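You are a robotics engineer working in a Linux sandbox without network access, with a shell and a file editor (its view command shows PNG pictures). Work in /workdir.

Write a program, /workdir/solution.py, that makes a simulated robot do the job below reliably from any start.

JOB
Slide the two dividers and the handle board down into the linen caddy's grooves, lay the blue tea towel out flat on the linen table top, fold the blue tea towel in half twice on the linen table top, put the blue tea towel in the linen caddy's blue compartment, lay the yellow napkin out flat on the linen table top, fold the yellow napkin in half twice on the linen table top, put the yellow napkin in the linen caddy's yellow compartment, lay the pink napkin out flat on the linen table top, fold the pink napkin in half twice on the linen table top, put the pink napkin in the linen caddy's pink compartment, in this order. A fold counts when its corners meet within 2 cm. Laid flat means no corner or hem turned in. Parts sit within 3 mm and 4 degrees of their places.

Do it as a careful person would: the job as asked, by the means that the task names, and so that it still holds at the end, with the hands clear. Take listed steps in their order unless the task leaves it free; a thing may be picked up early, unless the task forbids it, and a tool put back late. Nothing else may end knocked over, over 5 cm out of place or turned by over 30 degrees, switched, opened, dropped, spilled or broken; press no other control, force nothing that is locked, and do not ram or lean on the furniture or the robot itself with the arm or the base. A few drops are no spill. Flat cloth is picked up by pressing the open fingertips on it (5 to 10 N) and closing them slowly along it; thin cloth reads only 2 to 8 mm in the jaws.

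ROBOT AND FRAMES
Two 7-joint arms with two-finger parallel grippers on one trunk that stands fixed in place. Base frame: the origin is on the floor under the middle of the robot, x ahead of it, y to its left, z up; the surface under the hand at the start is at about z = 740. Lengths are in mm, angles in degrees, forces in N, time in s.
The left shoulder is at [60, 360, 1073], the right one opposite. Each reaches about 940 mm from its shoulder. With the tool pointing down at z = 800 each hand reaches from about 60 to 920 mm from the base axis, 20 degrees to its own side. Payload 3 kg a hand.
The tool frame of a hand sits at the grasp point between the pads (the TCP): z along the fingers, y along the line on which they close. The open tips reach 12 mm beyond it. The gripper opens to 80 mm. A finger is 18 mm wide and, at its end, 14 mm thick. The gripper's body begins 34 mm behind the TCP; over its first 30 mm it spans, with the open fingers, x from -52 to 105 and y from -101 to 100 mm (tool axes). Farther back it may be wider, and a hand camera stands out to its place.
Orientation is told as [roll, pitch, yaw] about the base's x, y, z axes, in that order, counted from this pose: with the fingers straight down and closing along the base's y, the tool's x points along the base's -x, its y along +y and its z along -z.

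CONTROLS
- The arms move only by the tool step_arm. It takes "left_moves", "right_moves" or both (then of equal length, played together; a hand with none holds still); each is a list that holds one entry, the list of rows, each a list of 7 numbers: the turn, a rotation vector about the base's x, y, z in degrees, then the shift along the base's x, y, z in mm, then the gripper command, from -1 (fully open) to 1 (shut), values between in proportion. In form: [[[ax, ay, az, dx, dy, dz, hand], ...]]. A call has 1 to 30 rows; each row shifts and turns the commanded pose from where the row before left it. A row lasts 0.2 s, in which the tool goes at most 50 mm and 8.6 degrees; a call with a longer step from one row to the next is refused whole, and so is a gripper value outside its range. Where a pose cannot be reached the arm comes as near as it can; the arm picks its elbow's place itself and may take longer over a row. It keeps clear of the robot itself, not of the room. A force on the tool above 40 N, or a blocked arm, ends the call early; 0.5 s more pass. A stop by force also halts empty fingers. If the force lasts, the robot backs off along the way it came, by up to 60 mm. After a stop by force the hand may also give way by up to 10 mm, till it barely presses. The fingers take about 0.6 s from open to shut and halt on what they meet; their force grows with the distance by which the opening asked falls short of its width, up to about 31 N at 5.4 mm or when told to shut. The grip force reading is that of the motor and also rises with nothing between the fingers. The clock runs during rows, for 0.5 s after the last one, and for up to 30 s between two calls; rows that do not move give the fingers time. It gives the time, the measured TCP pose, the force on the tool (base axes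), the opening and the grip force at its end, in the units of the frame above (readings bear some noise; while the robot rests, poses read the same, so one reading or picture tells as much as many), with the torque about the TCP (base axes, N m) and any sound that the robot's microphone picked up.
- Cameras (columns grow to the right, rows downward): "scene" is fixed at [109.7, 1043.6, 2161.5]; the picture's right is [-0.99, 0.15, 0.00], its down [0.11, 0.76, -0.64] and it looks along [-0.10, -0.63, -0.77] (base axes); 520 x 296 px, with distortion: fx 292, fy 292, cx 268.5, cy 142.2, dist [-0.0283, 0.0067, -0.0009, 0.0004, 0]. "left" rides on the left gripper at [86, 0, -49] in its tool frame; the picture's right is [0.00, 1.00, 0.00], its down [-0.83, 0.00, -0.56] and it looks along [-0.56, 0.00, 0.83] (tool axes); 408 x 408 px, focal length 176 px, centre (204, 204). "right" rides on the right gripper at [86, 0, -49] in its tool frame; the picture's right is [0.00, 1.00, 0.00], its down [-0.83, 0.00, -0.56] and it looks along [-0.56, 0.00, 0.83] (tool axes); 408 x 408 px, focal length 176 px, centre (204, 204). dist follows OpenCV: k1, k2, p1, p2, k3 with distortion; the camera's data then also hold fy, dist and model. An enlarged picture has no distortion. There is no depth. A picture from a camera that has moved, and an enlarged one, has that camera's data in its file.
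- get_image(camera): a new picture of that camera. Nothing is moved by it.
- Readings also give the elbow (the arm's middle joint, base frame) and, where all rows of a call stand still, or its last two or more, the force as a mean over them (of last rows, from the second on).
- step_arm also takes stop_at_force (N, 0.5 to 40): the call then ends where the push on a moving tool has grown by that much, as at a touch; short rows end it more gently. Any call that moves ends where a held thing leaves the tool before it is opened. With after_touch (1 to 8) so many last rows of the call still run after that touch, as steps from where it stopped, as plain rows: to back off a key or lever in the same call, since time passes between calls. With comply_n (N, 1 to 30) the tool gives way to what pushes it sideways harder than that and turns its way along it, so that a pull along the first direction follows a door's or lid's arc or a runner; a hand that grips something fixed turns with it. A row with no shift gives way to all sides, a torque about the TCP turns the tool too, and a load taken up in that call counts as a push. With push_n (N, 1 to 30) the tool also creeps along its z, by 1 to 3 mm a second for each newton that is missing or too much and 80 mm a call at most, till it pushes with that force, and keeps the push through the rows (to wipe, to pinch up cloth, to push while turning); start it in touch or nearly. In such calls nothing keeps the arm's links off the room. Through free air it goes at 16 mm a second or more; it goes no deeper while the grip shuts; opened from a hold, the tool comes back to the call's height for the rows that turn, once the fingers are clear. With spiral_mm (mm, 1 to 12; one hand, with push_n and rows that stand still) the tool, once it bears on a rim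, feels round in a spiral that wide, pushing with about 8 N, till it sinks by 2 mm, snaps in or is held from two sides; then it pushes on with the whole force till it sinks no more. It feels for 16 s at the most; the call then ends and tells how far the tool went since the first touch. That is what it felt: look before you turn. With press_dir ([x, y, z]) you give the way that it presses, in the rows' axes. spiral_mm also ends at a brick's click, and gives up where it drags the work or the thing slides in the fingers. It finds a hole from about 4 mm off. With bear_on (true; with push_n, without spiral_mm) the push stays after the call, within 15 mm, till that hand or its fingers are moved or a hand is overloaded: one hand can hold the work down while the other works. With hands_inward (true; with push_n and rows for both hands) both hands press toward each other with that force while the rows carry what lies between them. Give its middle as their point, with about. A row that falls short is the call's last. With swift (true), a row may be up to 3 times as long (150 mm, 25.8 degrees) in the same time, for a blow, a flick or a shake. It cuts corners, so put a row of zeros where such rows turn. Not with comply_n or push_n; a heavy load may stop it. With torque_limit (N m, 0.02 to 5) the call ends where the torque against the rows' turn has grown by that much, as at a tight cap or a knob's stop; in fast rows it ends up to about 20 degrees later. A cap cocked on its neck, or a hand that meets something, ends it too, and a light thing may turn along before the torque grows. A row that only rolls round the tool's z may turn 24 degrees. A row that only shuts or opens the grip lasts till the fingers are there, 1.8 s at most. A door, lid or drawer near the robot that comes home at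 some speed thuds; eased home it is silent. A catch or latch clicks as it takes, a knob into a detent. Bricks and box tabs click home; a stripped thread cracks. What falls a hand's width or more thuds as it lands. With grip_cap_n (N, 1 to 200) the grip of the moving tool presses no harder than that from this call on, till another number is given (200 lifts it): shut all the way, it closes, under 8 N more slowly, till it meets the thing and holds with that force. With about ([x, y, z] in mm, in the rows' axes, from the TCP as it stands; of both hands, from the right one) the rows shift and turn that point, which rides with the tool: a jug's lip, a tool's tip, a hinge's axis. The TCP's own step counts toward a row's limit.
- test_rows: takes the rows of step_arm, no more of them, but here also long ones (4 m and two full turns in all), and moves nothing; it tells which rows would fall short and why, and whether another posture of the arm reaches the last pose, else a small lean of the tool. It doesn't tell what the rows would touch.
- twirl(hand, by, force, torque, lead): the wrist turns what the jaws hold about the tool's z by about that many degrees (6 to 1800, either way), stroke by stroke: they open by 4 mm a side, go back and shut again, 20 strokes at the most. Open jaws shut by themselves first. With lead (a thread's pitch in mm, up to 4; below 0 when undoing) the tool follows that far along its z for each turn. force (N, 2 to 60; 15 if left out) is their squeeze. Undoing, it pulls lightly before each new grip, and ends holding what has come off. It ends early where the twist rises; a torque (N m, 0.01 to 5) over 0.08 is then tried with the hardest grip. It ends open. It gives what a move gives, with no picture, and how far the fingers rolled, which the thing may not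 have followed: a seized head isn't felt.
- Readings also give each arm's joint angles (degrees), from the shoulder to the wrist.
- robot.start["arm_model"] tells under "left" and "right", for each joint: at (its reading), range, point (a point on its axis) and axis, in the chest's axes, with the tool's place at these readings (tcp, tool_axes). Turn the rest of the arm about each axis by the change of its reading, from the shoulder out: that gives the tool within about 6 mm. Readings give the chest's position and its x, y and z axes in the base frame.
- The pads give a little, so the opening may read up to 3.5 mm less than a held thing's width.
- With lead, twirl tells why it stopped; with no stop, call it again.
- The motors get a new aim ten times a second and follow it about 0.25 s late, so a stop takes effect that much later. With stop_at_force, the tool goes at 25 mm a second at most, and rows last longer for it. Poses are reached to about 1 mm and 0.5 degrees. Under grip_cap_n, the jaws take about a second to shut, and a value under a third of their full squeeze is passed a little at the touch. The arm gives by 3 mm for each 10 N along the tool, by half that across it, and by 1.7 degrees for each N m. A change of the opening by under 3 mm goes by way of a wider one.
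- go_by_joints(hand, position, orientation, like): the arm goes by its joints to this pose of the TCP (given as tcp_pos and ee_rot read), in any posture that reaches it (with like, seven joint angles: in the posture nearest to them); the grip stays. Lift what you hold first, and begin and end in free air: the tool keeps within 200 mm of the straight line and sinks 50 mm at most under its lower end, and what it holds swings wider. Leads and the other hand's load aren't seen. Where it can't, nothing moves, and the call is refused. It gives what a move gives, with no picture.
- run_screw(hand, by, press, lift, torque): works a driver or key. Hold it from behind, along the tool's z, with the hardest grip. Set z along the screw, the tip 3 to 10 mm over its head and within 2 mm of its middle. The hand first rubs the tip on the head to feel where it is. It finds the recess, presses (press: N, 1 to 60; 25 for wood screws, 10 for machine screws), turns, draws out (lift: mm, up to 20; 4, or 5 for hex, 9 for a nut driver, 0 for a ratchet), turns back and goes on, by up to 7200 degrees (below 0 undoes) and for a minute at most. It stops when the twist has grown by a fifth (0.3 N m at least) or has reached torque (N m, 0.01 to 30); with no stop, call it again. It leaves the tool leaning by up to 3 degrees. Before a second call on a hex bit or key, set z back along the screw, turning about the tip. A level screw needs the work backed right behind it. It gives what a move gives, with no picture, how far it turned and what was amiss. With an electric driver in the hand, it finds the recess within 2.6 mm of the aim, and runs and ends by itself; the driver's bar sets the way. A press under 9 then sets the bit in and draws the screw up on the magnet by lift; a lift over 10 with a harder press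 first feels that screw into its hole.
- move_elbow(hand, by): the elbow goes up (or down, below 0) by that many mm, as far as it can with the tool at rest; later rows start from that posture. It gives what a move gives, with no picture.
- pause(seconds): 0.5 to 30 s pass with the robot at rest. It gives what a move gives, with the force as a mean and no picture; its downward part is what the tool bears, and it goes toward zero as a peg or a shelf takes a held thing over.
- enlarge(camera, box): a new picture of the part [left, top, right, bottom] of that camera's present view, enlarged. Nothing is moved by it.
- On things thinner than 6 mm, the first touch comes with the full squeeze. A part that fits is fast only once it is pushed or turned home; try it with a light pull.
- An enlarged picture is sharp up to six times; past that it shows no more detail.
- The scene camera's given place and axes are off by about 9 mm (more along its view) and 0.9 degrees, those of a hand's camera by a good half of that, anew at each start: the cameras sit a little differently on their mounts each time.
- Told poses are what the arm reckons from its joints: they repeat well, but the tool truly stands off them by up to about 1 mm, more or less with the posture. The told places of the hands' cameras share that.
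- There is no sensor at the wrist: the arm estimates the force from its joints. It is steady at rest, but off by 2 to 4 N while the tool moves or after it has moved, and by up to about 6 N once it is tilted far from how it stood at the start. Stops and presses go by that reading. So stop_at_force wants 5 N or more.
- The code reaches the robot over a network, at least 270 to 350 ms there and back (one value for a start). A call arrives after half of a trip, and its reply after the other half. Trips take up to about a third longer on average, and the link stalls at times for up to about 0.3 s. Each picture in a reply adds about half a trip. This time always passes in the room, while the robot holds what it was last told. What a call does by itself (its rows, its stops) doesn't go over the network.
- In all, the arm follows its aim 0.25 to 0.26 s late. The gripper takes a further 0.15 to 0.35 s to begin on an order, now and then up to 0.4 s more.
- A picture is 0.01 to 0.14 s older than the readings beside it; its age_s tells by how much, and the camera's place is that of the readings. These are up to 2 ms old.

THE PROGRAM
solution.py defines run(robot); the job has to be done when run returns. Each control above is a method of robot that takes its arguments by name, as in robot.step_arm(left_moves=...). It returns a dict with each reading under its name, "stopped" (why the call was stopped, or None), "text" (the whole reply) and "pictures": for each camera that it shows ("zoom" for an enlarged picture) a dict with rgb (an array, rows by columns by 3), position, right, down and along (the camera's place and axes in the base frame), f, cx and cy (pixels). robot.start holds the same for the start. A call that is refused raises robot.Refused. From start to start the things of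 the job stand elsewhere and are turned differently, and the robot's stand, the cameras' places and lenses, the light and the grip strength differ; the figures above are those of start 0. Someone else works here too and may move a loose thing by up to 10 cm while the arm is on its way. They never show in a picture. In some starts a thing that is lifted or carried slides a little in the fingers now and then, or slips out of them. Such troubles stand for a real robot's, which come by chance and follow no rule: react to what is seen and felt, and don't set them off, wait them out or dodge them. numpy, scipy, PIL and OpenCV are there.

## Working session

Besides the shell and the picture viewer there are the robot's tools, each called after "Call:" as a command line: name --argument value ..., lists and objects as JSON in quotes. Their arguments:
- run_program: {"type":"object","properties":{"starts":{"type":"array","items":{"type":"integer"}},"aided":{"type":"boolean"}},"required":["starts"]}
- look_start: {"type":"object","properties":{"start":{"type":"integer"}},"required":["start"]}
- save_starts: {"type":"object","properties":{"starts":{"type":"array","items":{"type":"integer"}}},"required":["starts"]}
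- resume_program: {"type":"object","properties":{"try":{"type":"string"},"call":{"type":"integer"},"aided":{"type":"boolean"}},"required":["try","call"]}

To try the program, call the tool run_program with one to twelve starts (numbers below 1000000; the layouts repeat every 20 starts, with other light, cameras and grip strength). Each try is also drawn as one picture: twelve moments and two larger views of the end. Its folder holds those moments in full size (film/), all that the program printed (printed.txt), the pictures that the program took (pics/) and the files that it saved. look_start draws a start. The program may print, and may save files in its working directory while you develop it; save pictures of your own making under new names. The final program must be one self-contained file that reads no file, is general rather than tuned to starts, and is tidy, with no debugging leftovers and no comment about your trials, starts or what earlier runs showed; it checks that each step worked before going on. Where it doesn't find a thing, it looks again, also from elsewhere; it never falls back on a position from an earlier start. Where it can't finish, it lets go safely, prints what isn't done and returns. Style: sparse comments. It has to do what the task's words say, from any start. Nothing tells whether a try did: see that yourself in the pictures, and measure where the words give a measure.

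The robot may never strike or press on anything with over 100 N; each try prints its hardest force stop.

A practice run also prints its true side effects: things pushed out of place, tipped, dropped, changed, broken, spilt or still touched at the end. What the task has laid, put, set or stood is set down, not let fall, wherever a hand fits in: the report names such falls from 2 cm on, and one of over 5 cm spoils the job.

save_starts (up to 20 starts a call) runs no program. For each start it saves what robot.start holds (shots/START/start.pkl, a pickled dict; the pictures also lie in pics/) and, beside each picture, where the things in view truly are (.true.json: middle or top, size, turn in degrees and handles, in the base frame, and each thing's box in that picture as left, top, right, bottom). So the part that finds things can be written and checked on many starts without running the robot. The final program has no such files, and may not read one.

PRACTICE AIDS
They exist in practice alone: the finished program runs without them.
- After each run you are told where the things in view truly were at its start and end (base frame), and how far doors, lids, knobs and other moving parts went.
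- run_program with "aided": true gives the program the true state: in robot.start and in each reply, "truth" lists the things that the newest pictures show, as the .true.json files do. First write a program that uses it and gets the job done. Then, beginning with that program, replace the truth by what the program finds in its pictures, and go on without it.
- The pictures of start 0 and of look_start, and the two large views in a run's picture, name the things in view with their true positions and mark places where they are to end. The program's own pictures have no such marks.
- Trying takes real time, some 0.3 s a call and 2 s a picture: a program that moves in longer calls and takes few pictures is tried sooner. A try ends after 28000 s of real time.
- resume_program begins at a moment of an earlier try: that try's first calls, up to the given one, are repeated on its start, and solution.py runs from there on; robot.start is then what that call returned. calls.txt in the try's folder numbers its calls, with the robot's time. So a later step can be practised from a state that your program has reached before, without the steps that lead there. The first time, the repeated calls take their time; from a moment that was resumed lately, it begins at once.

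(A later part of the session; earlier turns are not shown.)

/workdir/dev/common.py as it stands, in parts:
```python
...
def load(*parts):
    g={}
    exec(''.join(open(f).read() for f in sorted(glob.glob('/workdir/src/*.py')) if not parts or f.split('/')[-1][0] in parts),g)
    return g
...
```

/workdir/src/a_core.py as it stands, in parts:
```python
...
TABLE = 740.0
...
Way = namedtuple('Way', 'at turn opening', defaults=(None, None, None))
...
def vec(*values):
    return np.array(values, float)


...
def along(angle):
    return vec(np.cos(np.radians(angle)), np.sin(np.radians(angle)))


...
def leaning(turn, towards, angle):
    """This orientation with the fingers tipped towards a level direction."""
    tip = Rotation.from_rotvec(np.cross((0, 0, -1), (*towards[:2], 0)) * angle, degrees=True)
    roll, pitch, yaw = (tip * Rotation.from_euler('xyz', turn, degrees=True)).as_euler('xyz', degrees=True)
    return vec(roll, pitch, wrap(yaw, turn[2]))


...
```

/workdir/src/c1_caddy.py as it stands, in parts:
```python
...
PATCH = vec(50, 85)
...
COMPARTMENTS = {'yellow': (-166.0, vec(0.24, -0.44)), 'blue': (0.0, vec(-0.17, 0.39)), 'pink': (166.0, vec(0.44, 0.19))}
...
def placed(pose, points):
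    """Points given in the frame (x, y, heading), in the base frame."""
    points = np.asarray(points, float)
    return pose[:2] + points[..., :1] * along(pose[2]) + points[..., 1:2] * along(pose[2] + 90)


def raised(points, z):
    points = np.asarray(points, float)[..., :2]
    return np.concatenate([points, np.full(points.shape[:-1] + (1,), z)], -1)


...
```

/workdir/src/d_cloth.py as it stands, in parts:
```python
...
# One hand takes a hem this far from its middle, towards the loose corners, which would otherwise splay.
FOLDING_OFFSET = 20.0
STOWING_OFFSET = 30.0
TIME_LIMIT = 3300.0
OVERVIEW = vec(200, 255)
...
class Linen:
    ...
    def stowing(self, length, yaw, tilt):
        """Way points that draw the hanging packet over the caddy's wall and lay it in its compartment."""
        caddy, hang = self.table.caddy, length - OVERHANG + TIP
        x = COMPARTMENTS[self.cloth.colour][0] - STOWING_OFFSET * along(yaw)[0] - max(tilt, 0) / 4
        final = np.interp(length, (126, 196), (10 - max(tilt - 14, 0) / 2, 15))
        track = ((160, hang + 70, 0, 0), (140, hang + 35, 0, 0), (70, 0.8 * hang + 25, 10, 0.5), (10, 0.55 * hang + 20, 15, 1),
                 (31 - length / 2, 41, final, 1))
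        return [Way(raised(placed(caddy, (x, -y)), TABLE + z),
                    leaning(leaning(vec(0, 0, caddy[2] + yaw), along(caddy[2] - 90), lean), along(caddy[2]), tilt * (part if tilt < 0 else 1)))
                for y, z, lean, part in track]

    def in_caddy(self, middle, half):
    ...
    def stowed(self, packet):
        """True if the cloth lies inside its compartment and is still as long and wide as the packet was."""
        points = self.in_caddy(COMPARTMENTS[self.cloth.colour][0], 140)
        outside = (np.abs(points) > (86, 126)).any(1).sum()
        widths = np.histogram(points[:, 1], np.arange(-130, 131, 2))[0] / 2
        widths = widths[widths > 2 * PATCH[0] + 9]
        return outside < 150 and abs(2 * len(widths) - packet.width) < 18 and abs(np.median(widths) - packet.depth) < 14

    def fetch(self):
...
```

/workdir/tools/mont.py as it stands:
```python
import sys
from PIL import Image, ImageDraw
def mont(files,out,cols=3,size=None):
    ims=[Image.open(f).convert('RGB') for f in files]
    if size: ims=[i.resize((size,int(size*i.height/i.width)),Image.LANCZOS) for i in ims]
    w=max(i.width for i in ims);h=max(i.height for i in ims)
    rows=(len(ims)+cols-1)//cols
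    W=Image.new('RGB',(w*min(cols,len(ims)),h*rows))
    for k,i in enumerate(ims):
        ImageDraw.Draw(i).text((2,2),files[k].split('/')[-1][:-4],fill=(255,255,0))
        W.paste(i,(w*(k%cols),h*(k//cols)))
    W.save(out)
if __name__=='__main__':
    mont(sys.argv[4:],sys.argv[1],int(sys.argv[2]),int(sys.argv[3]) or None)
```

```bash
cd /workdir; for s in 301 304 302 310 305 313 315 300 309 311 316 319; do echo "== $s"; grep -h "layout\|FOLD.* d 1[23]\| top \|STOW\|EAR\|ROUTES\|FAILED\|Error" runs/072_start$s/log.txt | cut -c7-200 | sed 's/ROUTES //' | awk '/blue \(|yellow \(|pink \(|None$/ && !/layout/ {printf "%s ", substr($0,7); next} {print}'; echo; done; echo; cut -c7-170 runs/072_start316/log.txt | tail -42
```

```text
== 301
   0] layout 1 (1, 14, 22)
 354] FOLD True mid [456.  35.] f 0 d 131 w 131 excess [4. 2.] [-2. -3. -4. -1.] true [12, 1, 15, 5, 11, 16] [[58, -62, 3], [47, -58, 1], [48, -58, 1], [63, -61, 3]]
 400]   top 3.4 [15, 3, 17, 5, 14, 19] [[4, -34, 203], [-3, -22, 197], [-1, -24, 195], [3, -39, 202]]
 429] STOW False out 0 -19 3 [11, 2, 16, 5, 11, 15] [[-54, 73, 12], [-44, 71, 9], [-44, 69, 10], [-59, 73, 12]]
blue (0, 0) yellow (0, -9) pink (0, 0) 
== 304
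   0] layout 4 (2, 14, 22)
 434] FOLD True mid [499.  36.] f -1 d 131 w 130 excess [3. 1.] [-3. -3. -5. -1.] true [8, 3, 7, 0, 7, 8] [[65, -62, 7], [60, -61, 1], [62, -63, 1], [65, -62, 7]]
 477]   top 3.3 [29, 5, 16, 10, 26, 20] [[19, -40, 196], [-10, -36, 193], [-7, -40, 194], [9, -43, 195]]
 509] STOW True out 0 0 -1 [10, 5, 7, 2, 7, 11] [[-65, 63, 16], [-58, 65, 9], [-63, 63, 9], [-67, 62, 15]]
blue (0, 0) yellow (0, -9) pink (0, 0) 
== 302
   0] layout 2 (0, 0, 22)
 334] FOLD True mid [499.  22.] f 1 d 131 w 203 excess [2. 3.] [-4. -4. -5. -2.] true [4, 4, 8, 12, 8, 10] [[66, -90, 1], [65, -94, 2], [64, -98, 3], [56, -96, 5]]
 376]   top 4.2 [9, 11, 11, 21, 18, 16] [[-11, -41, 260], [-11, -39, 269], [-2, -42, 275], [2, -32, 274]]
 406] STOW True out 0 -3 -1 [6, 2, 8, 10, 7, 10] [[-63, 94, 9], [-65, 100, 10], [-64, 100, 12], [-56, 100, 14]]
blue (0, 0) yellow (0, -9) pink (0, 0) 
== 310
   0] layout 10 (2, 22, 32)
 502] FOLD True mid [595.  41.] f -1 d 130 w 131 excess [3. 1.] [-3. -1. -3. -1.] true [8, 7, 3, 2, 4, 9] [[62, -62, 8], [61, -58, 1], [65, -60, 6], [64, -62, 8]]
 548]   top 3.2 [17, 15, 5, 3, 7, 18] [[5, -29, 197], [-9, -26, 187], [3, -34, 192], [5, -32, 196]]
 579] STOW True out 0 -1 -2 [7, 8, 3, 3, 4, 9] [[-62, 62, 15], [-58, 61, 9], [-65, 61, 13], [-65, 63, 15]]
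blue (0, 0) yellow (0, -9) pink (0, 8) 
== 305
   0] layout 5 (1, 22, 32)
 409] FOLD True mid [553.  44.] f 2 d 130 w 133 excess [2. 5.] [-2. -3. -7. -2.] true [1, 8, 8, 9, 7, 10] [[61, -60, 1], [62, -59, 1], [64, -66, 3], [56, -66, 5]]
 454]   top 3.2 [3, 7, 9, 14, 10, 11] [[-4, -30, 192], [-3, -29, 195], [-3, -31, 202], [2, -23, 203]]
 482] STOW True out 0 1 1 [1, 4, 6, 6, 6, 6] [[-60, 68, 9], [-60, 69, 10], [-60, 73, 12], [-55, 69, 13]]
blue (0, 0) yellow (0, -9) pink (0, 0) 
== 313
   0] layout 13 (0, 0, 32)
 487] FOLD True mid [497.  19.] f -0 d 133 w 203 excess [3. 0.] [-3. -0. -3. -2.] true [4, 8, 2, 6, 7, 6] [[65, -96, 8], [61, -97, 9], [63, -93, 2], [62, -93, 4]]
 527]   top 4.4 [6, 17, 7, 8, 13, 10] [[7, -34, 271], [7, -29, 275], [-3, -34, 262], [0, -32, 268]]
 556] STOW True out 0 -5 -1 [3, 8, 4, 4, 7, 5] [[-66, 102, 15], [-64, 101, 17], [-64, 98, 10], [-63, 101, 12]]
blue (0, 0) yellow (0, -9) pink (0, 0) 
== 315
   0] layout 15 (1, 30, 42)
 540] FOLD True mid [444.  50.] f -0 d 129 w 130 excess [2. 1.] [-2. -2. -3. -2.] true [7, 3, 7, 4, 9, 6] [[63, -59, 8], [63, -61, 1], [62, -64, 1], [65, -62, 7]]
 586]   top 3.4 [3, 3, 3, 3, 1, 5] [[0, -18, 197], [-1, -19, 194], [-1, -18, 197], [0, -20, 199]]
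 615] STOW False out 242 0 3 [6, 2, 4, 2, 4, 6] [[-55, 70, 14], [-57, 72, 9], [-56, 70, 10], [-57, 69, 14]]
blue (0, 0) yellow (0, -9) pink (0, 0) 
== 300
   0] layout 0 (0, 0, 42)
 455] FOLD True mid [561.  20.] f 2 d 129 w 203 excess [4. 2.] [-4. -6. -1.  2.] true [7, 18, 23, 20, 11, 20] [[54, -97, 1], [48, -100, 2], [63, -92, 4], [44, -87, 16]]
 458]  EAR
 506] FAILED too long
blue (0, 0) yellow (0, -9) pink (0, 0) 
== 309
   0] layout 9 (1, 22, 32)
 528] FAILED too long
blue (0, 0) yellow (0, -9) pink (0, 0) 
== 311
   0] layout 11 (2, 30, 42)
 542] FAILED too long
blue (0, 0) yellow (0, -9) pink (0, 0) 
== 316
   0] layout 16 (2, 22, 32)
blue (0, 0) yellow (0, -9) pink (0, 0) 
== 319
   0] layout 19 (1, 30, 42)
 506] FAILED too long
blue (0, 0) yellow (0, -9) pink (0, 0) 

   0] layout 16 (2, 22, 32)
 108] LANE pink 0 right -219 front 378
 110] look 7 pink area 0.25 open 0.29
 110]  trail
 125]  pinch True [('l', 2.7, -150, 757)] [(7, 756.1)]
 148] look 10 pink area 0.29 open 0.29
 148]  trail
 166]  pinch False [('l', 0.0, 9, 756)] [(7, 755.6)]
 175] look 11 pink area 0.23 open 0.31
 175]  trail
 195]  pinch False [('l', 0.0, -148, 755)] [(6, 755.1)]
 201] look 12 pink area 0.23 open 0.32
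 201]  trail
 216]  pinch True [('l', 1.9, -29, 754)] [(7, 753.9)]
 232] look 13 pink area 0.36 open 0.35
 232]  grasp 0.16 264   no
 232]  grasp 0.16 264   no
 232]  grasp 0.15 240   no
 232]  grasp 0.15 240   no
 232]  grasp 0.14 181   OK
 255]  pinch True [('l', 2.7, -88, 755), ('r', 2.2, 91, 755)] [(6, 755.0), (5, 754.3)]
 255]  spread
 260]  taut 179 [2.7, 2.2]
 279] look 14 pink area 0.73 open 0.68
 279]  grasp 0.62 134 whole edge OK
 300]  pinch True [('l', 2.2, -102, 755), ('r', 1.9, 77, 755)] [(8, 755.3), (7, 754.7)]
 300]  smooth
 306]  taut 140 [2.2, 1.9]
 324] STOP stopped in row 2 (right hand): the force on the tool passed its limit at 40 N (the reading ['left_moves', 'right_moves', 'push_n'] [([509.7, 85.7, 753.0]
 327] STOP stopped in row 2 (right hand): the force on the tool passed its limit at 40 N (the reading ['left_moves', 'right_moves', 'push_n'] [([513.0, 85.4, 753.1]
 330] STOP stopped in row 3 (left hand): the force on the tool passed its limit at 40 N (the readings ['left_moves', 'right_moves', 'push_n'] [([528.6, 84.6, 752.9]
 348] REACH right (row 11: the arm is stretched; short by 37.0 mm and 1.0 degrees) [677.7, 25.2, 1139.5]
 352] done
 352] ROUTES blue (0, 0)
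 352] ROUTES yellow (0, -9)
 352] ROUTES pink (0, 0)
 352] END
```

```bash
cd /workdir; ls runs/072_start315 | grep -v pkl | tr '\n' ' '; cat > /tmp/m.py <<'E'
import pickle,glob,cv2,numpy as np
ims=[]
for s in (301,315,305,310):
    d=f'runs/072_start{s}/'
    for pat in ('s*_under.png','s*_low.png'):
        f=sorted(glob.glob(d+pat))
        ims.append(cv2.resize(cv2.imread(f[-1]),(360,360)) if f else np.zeros((360,360,3),np.uint8))
    f=sorted(glob.glob(d+'p*_stowed.pkl'))[-1]; ims.append(cv2.resize(np.ascontiguousarray(pickle.load(open(f,'rb'))['rgb'][...,::-1]),(360,360)))
    cv2.putText(ims[-3],str(s),(5,25),0,.8,(0,0,255),2)
cv2.imwrite('/tmp/a.png',np.vstack([np.hstack(ims[i:i+3]) for i in range(0,12,3)]))
E
python3 /tmp/m.py; ls runs/072_start316/film runs/072_start316/v*.png; python3 tools/mont.py /tmp/b.png 3 420 runs/072_start316/v013.png runs/072_start316/v014.png $(ls runs/072_start316/film/* | tail -5 | head -4)
```

```text
calls.txt film film.png log.txt pics printed.txt s021_arc.png s025_clasped.png s026_top.png s027_under.png s028_low.png solution.py v007.png v008.png v009.png v010.png v011.png v012.png v013.png v014.png v015.png v016.png v017.png v018.png v019.png v022.png runs/072_start316/v007.png
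runs/072_start316/v010.png
runs/072_start316/v011.png
runs/072_start316/v012.png
runs/072_start316/v013.png
runs/072_start316/v014.png

runs/072_start316/film:
00_0s.png
01_25s.png
02_45s.png
03_72s.png
04_91s.png
05_111s.png
06_132s.png
07_159s.png
08_195s.png
09_255s.png
10_304s.png
11_354s.png
```

View /tmp/a.png

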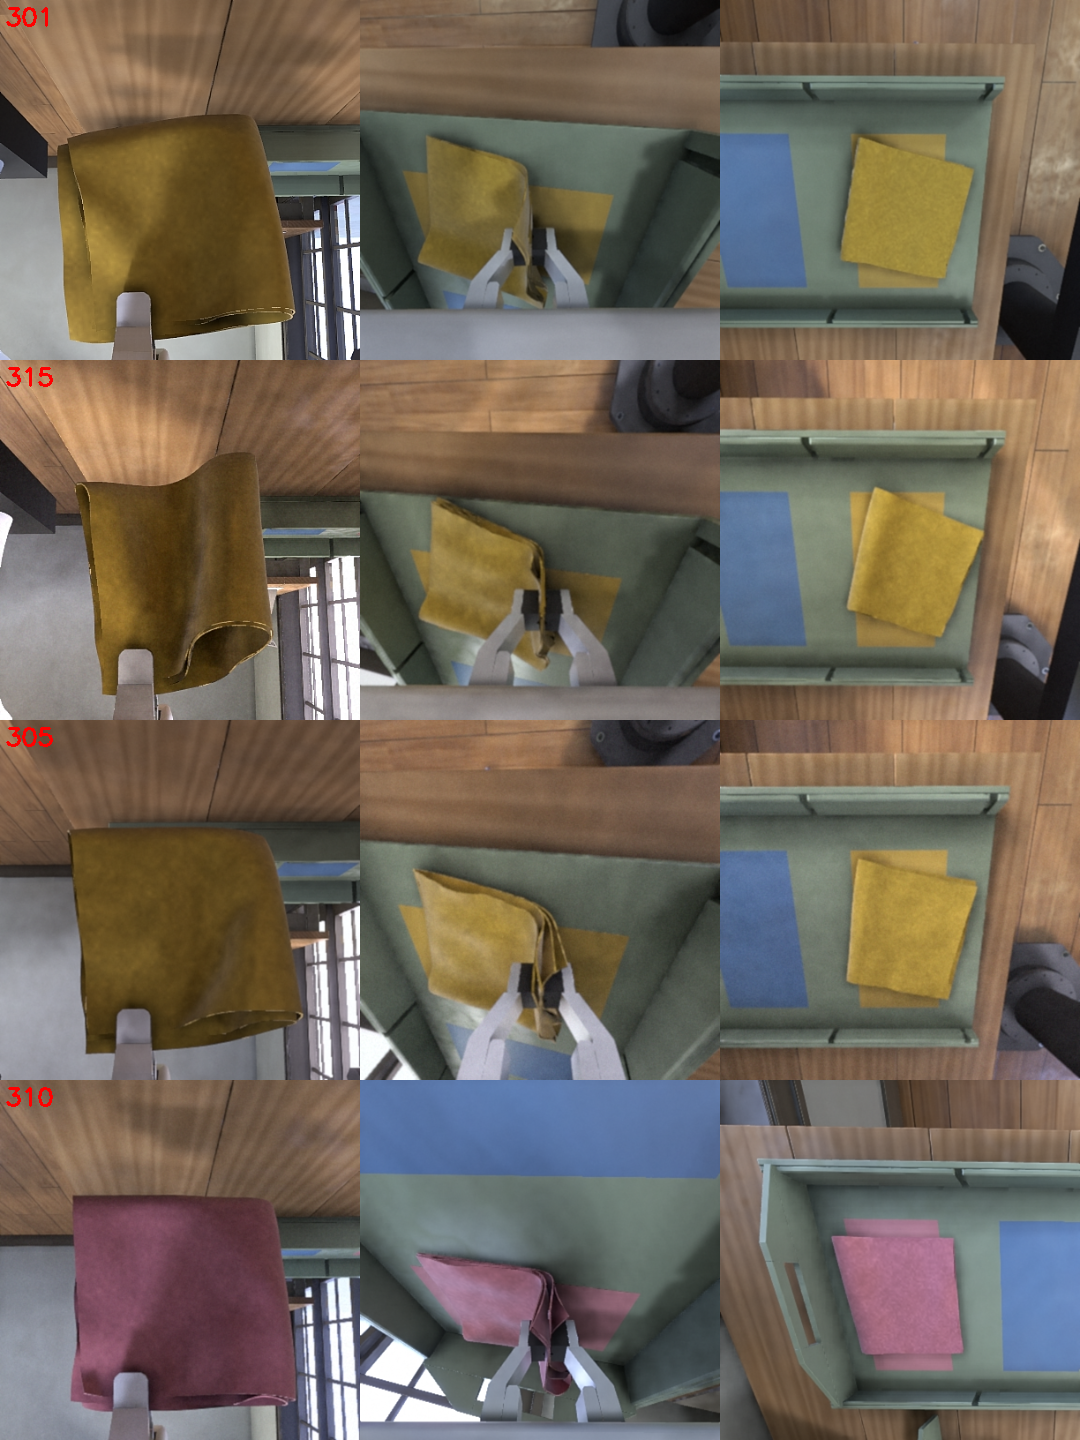

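View /tmp/b.png

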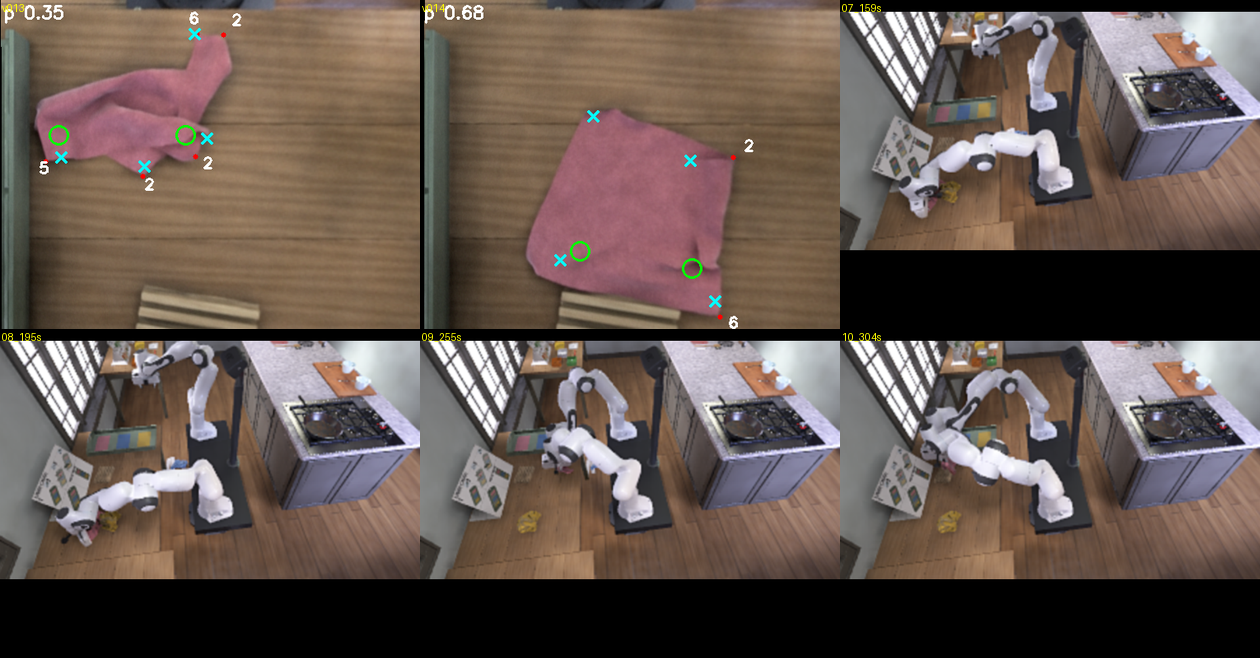

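```bash
cd /workdir; python3 - <<'E'
p='src/d_cloth.py'; s=open(p).read()
def rep(a,b):
    global s
    assert s.count(a)==1,(a,s.count(a)); s=s.replace(a,b)
rep("FOLDING_OFFSET = 20.0\nSTOWING_OFFSET = 30.0","FOLDING_OFFSET = 24.0\nSTOWING_OFFSET = 32.0")
rep("TIME_LIMIT = 3300.0","TIME_LIMIT = 2800.0")
rep('''        x = COMPARTMENTS[self.cloth.colour][0] - STOWING_OFFSET * along(yaw)[0] - max(tilt, 0) / 4
        final = np.interp(length, (126, 196), (10 - max(tilt - 14, 0) / 2, 15))
        track = ((160, hang + 70, 0, 0), (140, hang + 35, 0, 0), (70, 0.8 * hang + 25, 10, 0.5), (10, 0.55 * hang + 20, 15, 1),
                 (31 - length / 2, 41, final, 1))
        return [Way(raised(placed(caddy, (x, -y)), TABLE + z),
                    leaning(leaning(vec(0, 0, caddy[2] + yaw), along(caddy[2] - 90), lean), along(caddy[2]), tilt * (part if tilt < 0 else 1)))
                for y, z, lean, part in track]
''','''        x = COMPARTMENTS[self.cloth.colour][0] - (STOWING_OFFSET - 3) * along(yaw)[0] - max(tilt, 0) / 4
        # A packet held off its middle hangs askew unless the hand is tilted against that.
        plumb = max(tilt, 7 * along(yaw)[0])
        final = np.interp(length, (126, 196), (10 - max(tilt - 14, 0) / 2, 15))
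        track = ((160, hang + 70, 0, plumb), (140, hang + 35, 0, plumb), (70, 0.8 * hang + 25, 10, plumb),
                 (10, 0.55 * hang + 20, 15, plumb), (31 - length / 2, 41, final, tilt))
        return [Way(raised(placed(caddy, (x, -y)), TABLE + z),
                    leaning(leaning(vec(0, 0, caddy[2] + yaw), along(caddy[2] - 90), lean), along(caddy[2]), sideways))
                for y, z, lean, sideways in track]
''')
rep('''        outside = (np.abs(points) > (86, 126)).any(1).sum()
        widths = np.histogram(points[:, 1], np.arange(-130, 131, 2))[0] / 2
        widths = widths[widths > 2 * PATCH[0] + 9]
        return outside < 150 and abs(2 * len(widths) - packet.width) < 18 and abs(np.median(widths) - packet.depth) < 14
''','''
        def whole(angle):
            widths = np.histogram(points @ along(angle), np.arange(-130, 131, 2))[0] / 2
            widths = widths[widths > 2 * PATCH[0] + 9]
            return abs(2 * len(widths) - packet.width) < 18 and abs(np.median(widths) - packet.depth) < 14

        return (np.abs(points) > (86, 126)).any(1).sum() < 150 and any(map(whole, (90, 84, 96, 78, 102)))
''')
open(p,'w').write(s)
E
for s in 309 311 315 310 313 300; do echo "== $s"; grep -v "grasp.* no$\|ROUTES\|route\|poise" runs/072_start$s/log.txt | cut -c7-150 | sed -e 's/pinch \(True\|False\).*/p\1/' -e 's/look [0-9]* [a-z]* area/A/' -e 's/open.*//' -e 's/not flat mid.*w [0-9]* \(\[.*\]\) \(\[.*\]\) true.*/NF \1 \2/' -e 's/ true.*//' -e 's/taut \([0-9None]*\).*/t\1/' | awk '/FLAT/{exit} {t=$1; $1=""; if ($2=="A") printf "\n%s",t; printf "%s",$0}'; echo; done
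```

```text
== 309
 layout 9 (1, 22, 32) LANE yellow 74 right -121 front 228
79] A 0.32 trail pTrue
105] A 0.34 trail pTrue
141] A 0.28 trail pTrue
172] A 0.35 grasp 0.08 223 OK STOP stopped in row 5 (right hand): the held thing left the tool; the commanded pose is now the ['left_moves', 'right_moves', 'push_n'] pTrue spread t204
206] A 0.47 grasp 0.1 243 OK pFalse
243] A 0.50 grasp 0.45 167 edge OK pTrue spread t155
289] A 0.85 grasp 2.02 171 whole edge OK REACH left (row 5: the arm would meet the other arm; short by 4.0 mm and 0.0 degrees) [502.7, 9.0, 766.1] pTrue smooth t167
338] A 0.46 grasp 0.24 249 OK pTrue spread t214
377] A 0.68 grasp 0.24 232 OK pTrue spread t217
422] A 0.81 turn_out
441] A 0.82 grasp 2.49 249 whole edge OK pTrue smooth t222
493] A 0.97
== 311
 layout 11 (2, 30, 42) LANE pink 0 right -320 front 377
106] A 0.27 trail pTrue
141] A 0.33 grasp 0.04 155 OK pTrue spread t144
185] A 0.55 grasp 0.46 171 edge OK pTrue spread t180
228] A 0.55 grasp 0.41 130 edge OK pTrue spread t116
269] A 0.45 grasp 0.24 182 OK pTrue spread t139
314] A 0.62 grasp 2.16 185 whole edge OK pTrue spread t197
358] A 0.70 grasp 1.96 185 whole edge OK pTrue smooth t159
408] A 1.01 NF [258. 251. 253. 254.] [ -4. -4. -22. -4.] turn_out
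427] A 1.02 NF [255. 256. 251. 254.] [ -5. -5. -21. -3.] grasp 1.18 251 whole edge OK pTrue spread t220
471] A 0.90 turn_out
490] A 0.89 grasp 2.21 189 whole edge OK pTrue smooth t177
542] A 1.03 NF [256. 253. 257. 254.] [ -3. -3. -2. -18.] FAILED too long END
== 315
 layout 15 (1, 30, 42) LANE yellow 0 right -267 front 278
87] A 0.32 trail pTrue
117] A 0.40 grasp 0.2 281 OK pTrue spread t275
158] A 0.44 grasp 0.59 169 edge OK pFalse
188] A 0.43 grasp 1.06 145 whole edge OK pTrue spread t118
230] A 0.98 NF [254. 232. 259. 256.] [-14. -0. -6. -5.] turn_out
247] A 1.02 NF [254. 249. 257. 257.] [-11. -3. -8. -4.] turn_out
265] A 1.02 NF [252. 254. 259. 252.] [-11. -2. -3. -3.] grasp 1.31 257 whole edge OK pTrue smooth t222
318] A 1.04 NF [260. 253. 259. 254.] [ -5. -12. -4. -3.] turn_out
335] A 1.04 NF [257. 256. 256. 255.] [-4. -8. -3. -4.] grasp 1.18 254 whole edge OK pTrue spread t224
377] A 0.92 NF [225. 255. 227. 256.] [-11. -0. -2. -4.] turn_out
394] A 0.91 NF [225. 255. 225. 257.] [-10. -1. -2. -2.] grasp 3.14 247 whole edge OK pTrue smooth t222
443] A 1.04
== 310
 layout 10 (2, 22, 32) STOP stopped in row 2 (right hand): the force on the tool passed its limit at 40 N (the reading ['right_moves'] [([419.7, 570.1, 1081.0], LANE pink 0 right -269 front 428
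108] A 0.37 trail pTrue
141] A 0.33 grasp 0.03 173 OK pTrue spread t196
183] A 0.33 grasp 0.06 236 OK pTrue spread t246
226] A 0.43 grasp 0.05 336 OK pFalse REACH right (row 10: the arm is stretched; short by 19.0 mm and 3.0 degrees) [697.6, 24.9, 1101.3]
258] A 0.43 grasp 0.06 260 OK pTrue spread t245
297] A 0.53 grasp 2.41 249 whole edge OK pTrue spread t216
338] A 0.88 turn_out
357] A 0.88 grasp 2.57 249 whole edge OK pTrue smooth t217
409] A 1.03
== 313
 layout 13 (0, 0, 32) STOP stopped in row 2 (right hand): the force on the tool passed its limit at 40 N (the reading ['right_moves'] [([420.8, 568.9, 1079.2], LANE blue 123 right -120 front 329
69] A 0.41 grasp 0.29 251 OK pTrue spread t320
112] A 0.30 trail pTrue
150] A 0.30 grasp 0.06 177 OK pTrue spread t151
202] A 0.79 grasp 0.85 227 edge OK pTrue spread t221
245] A 0.92 NF [361. 259. 366. 256.] [-5. -0. -0. -3.] grasp 1.72 314 whole edge OK pTrue smooth t297
292] A 0.93 NF [259. 363. 259. 362.] [-2. -1. -1. -4.] grasp 1.84 282 whole edge OK pTrue smooth t281
339] A 0.92 NF [258. 358. 263. 362.] [-2. -0. -2. -4.] grasp 1.84 265 whole edge OK pTrue smooth t264
384] A 1.01
== 300
 layout 0 (0, 0, 42) LANE blue -30 right -268 front 380
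77] A 0.40 grasp 0.15 247 OK STOP stopped in row 5 (left hand): the held thing left the tool; the commanded pose is now the ['left_moves', 'right_moves', 'push_n'] pTrue spread t294
119] A 0.72 grasp 1.62 263 whole edge OK pTrue smooth t258
166] A 0.93 NF [262. 396. 255. 339.] [ -1. -11. -11. -3.] turn_out REACH left (row 17: the arm is stretched; short by 16.0 mm and 1.0 degrees) [637.0, -205.1, 868.3]
179] A 0.93 NF [262. 396. 255. 339.] [ -0. -11. -10. -3.] turn_out
198] A 0.95 NF [257. 396. 256. 362.] [ 3. -10. -9. -3.] grasp 0.81 293 whole edge OK pTrue spread t299
238] A 0.88 turn_out
255] A 0.88 grasp 1.08 404 whole edge OK pTrue smooth t363
301] A 0.96 NF [247. 390. 247. 393.] [ -1. -1. -12. -0.] turn_out
320] A 1.00 NF [257. 392. 256. 396.] [-6. -2. -9. -2.] tuck grasp 20.0 392 whole OK pTrue smooth t355
365] A 1.01
```

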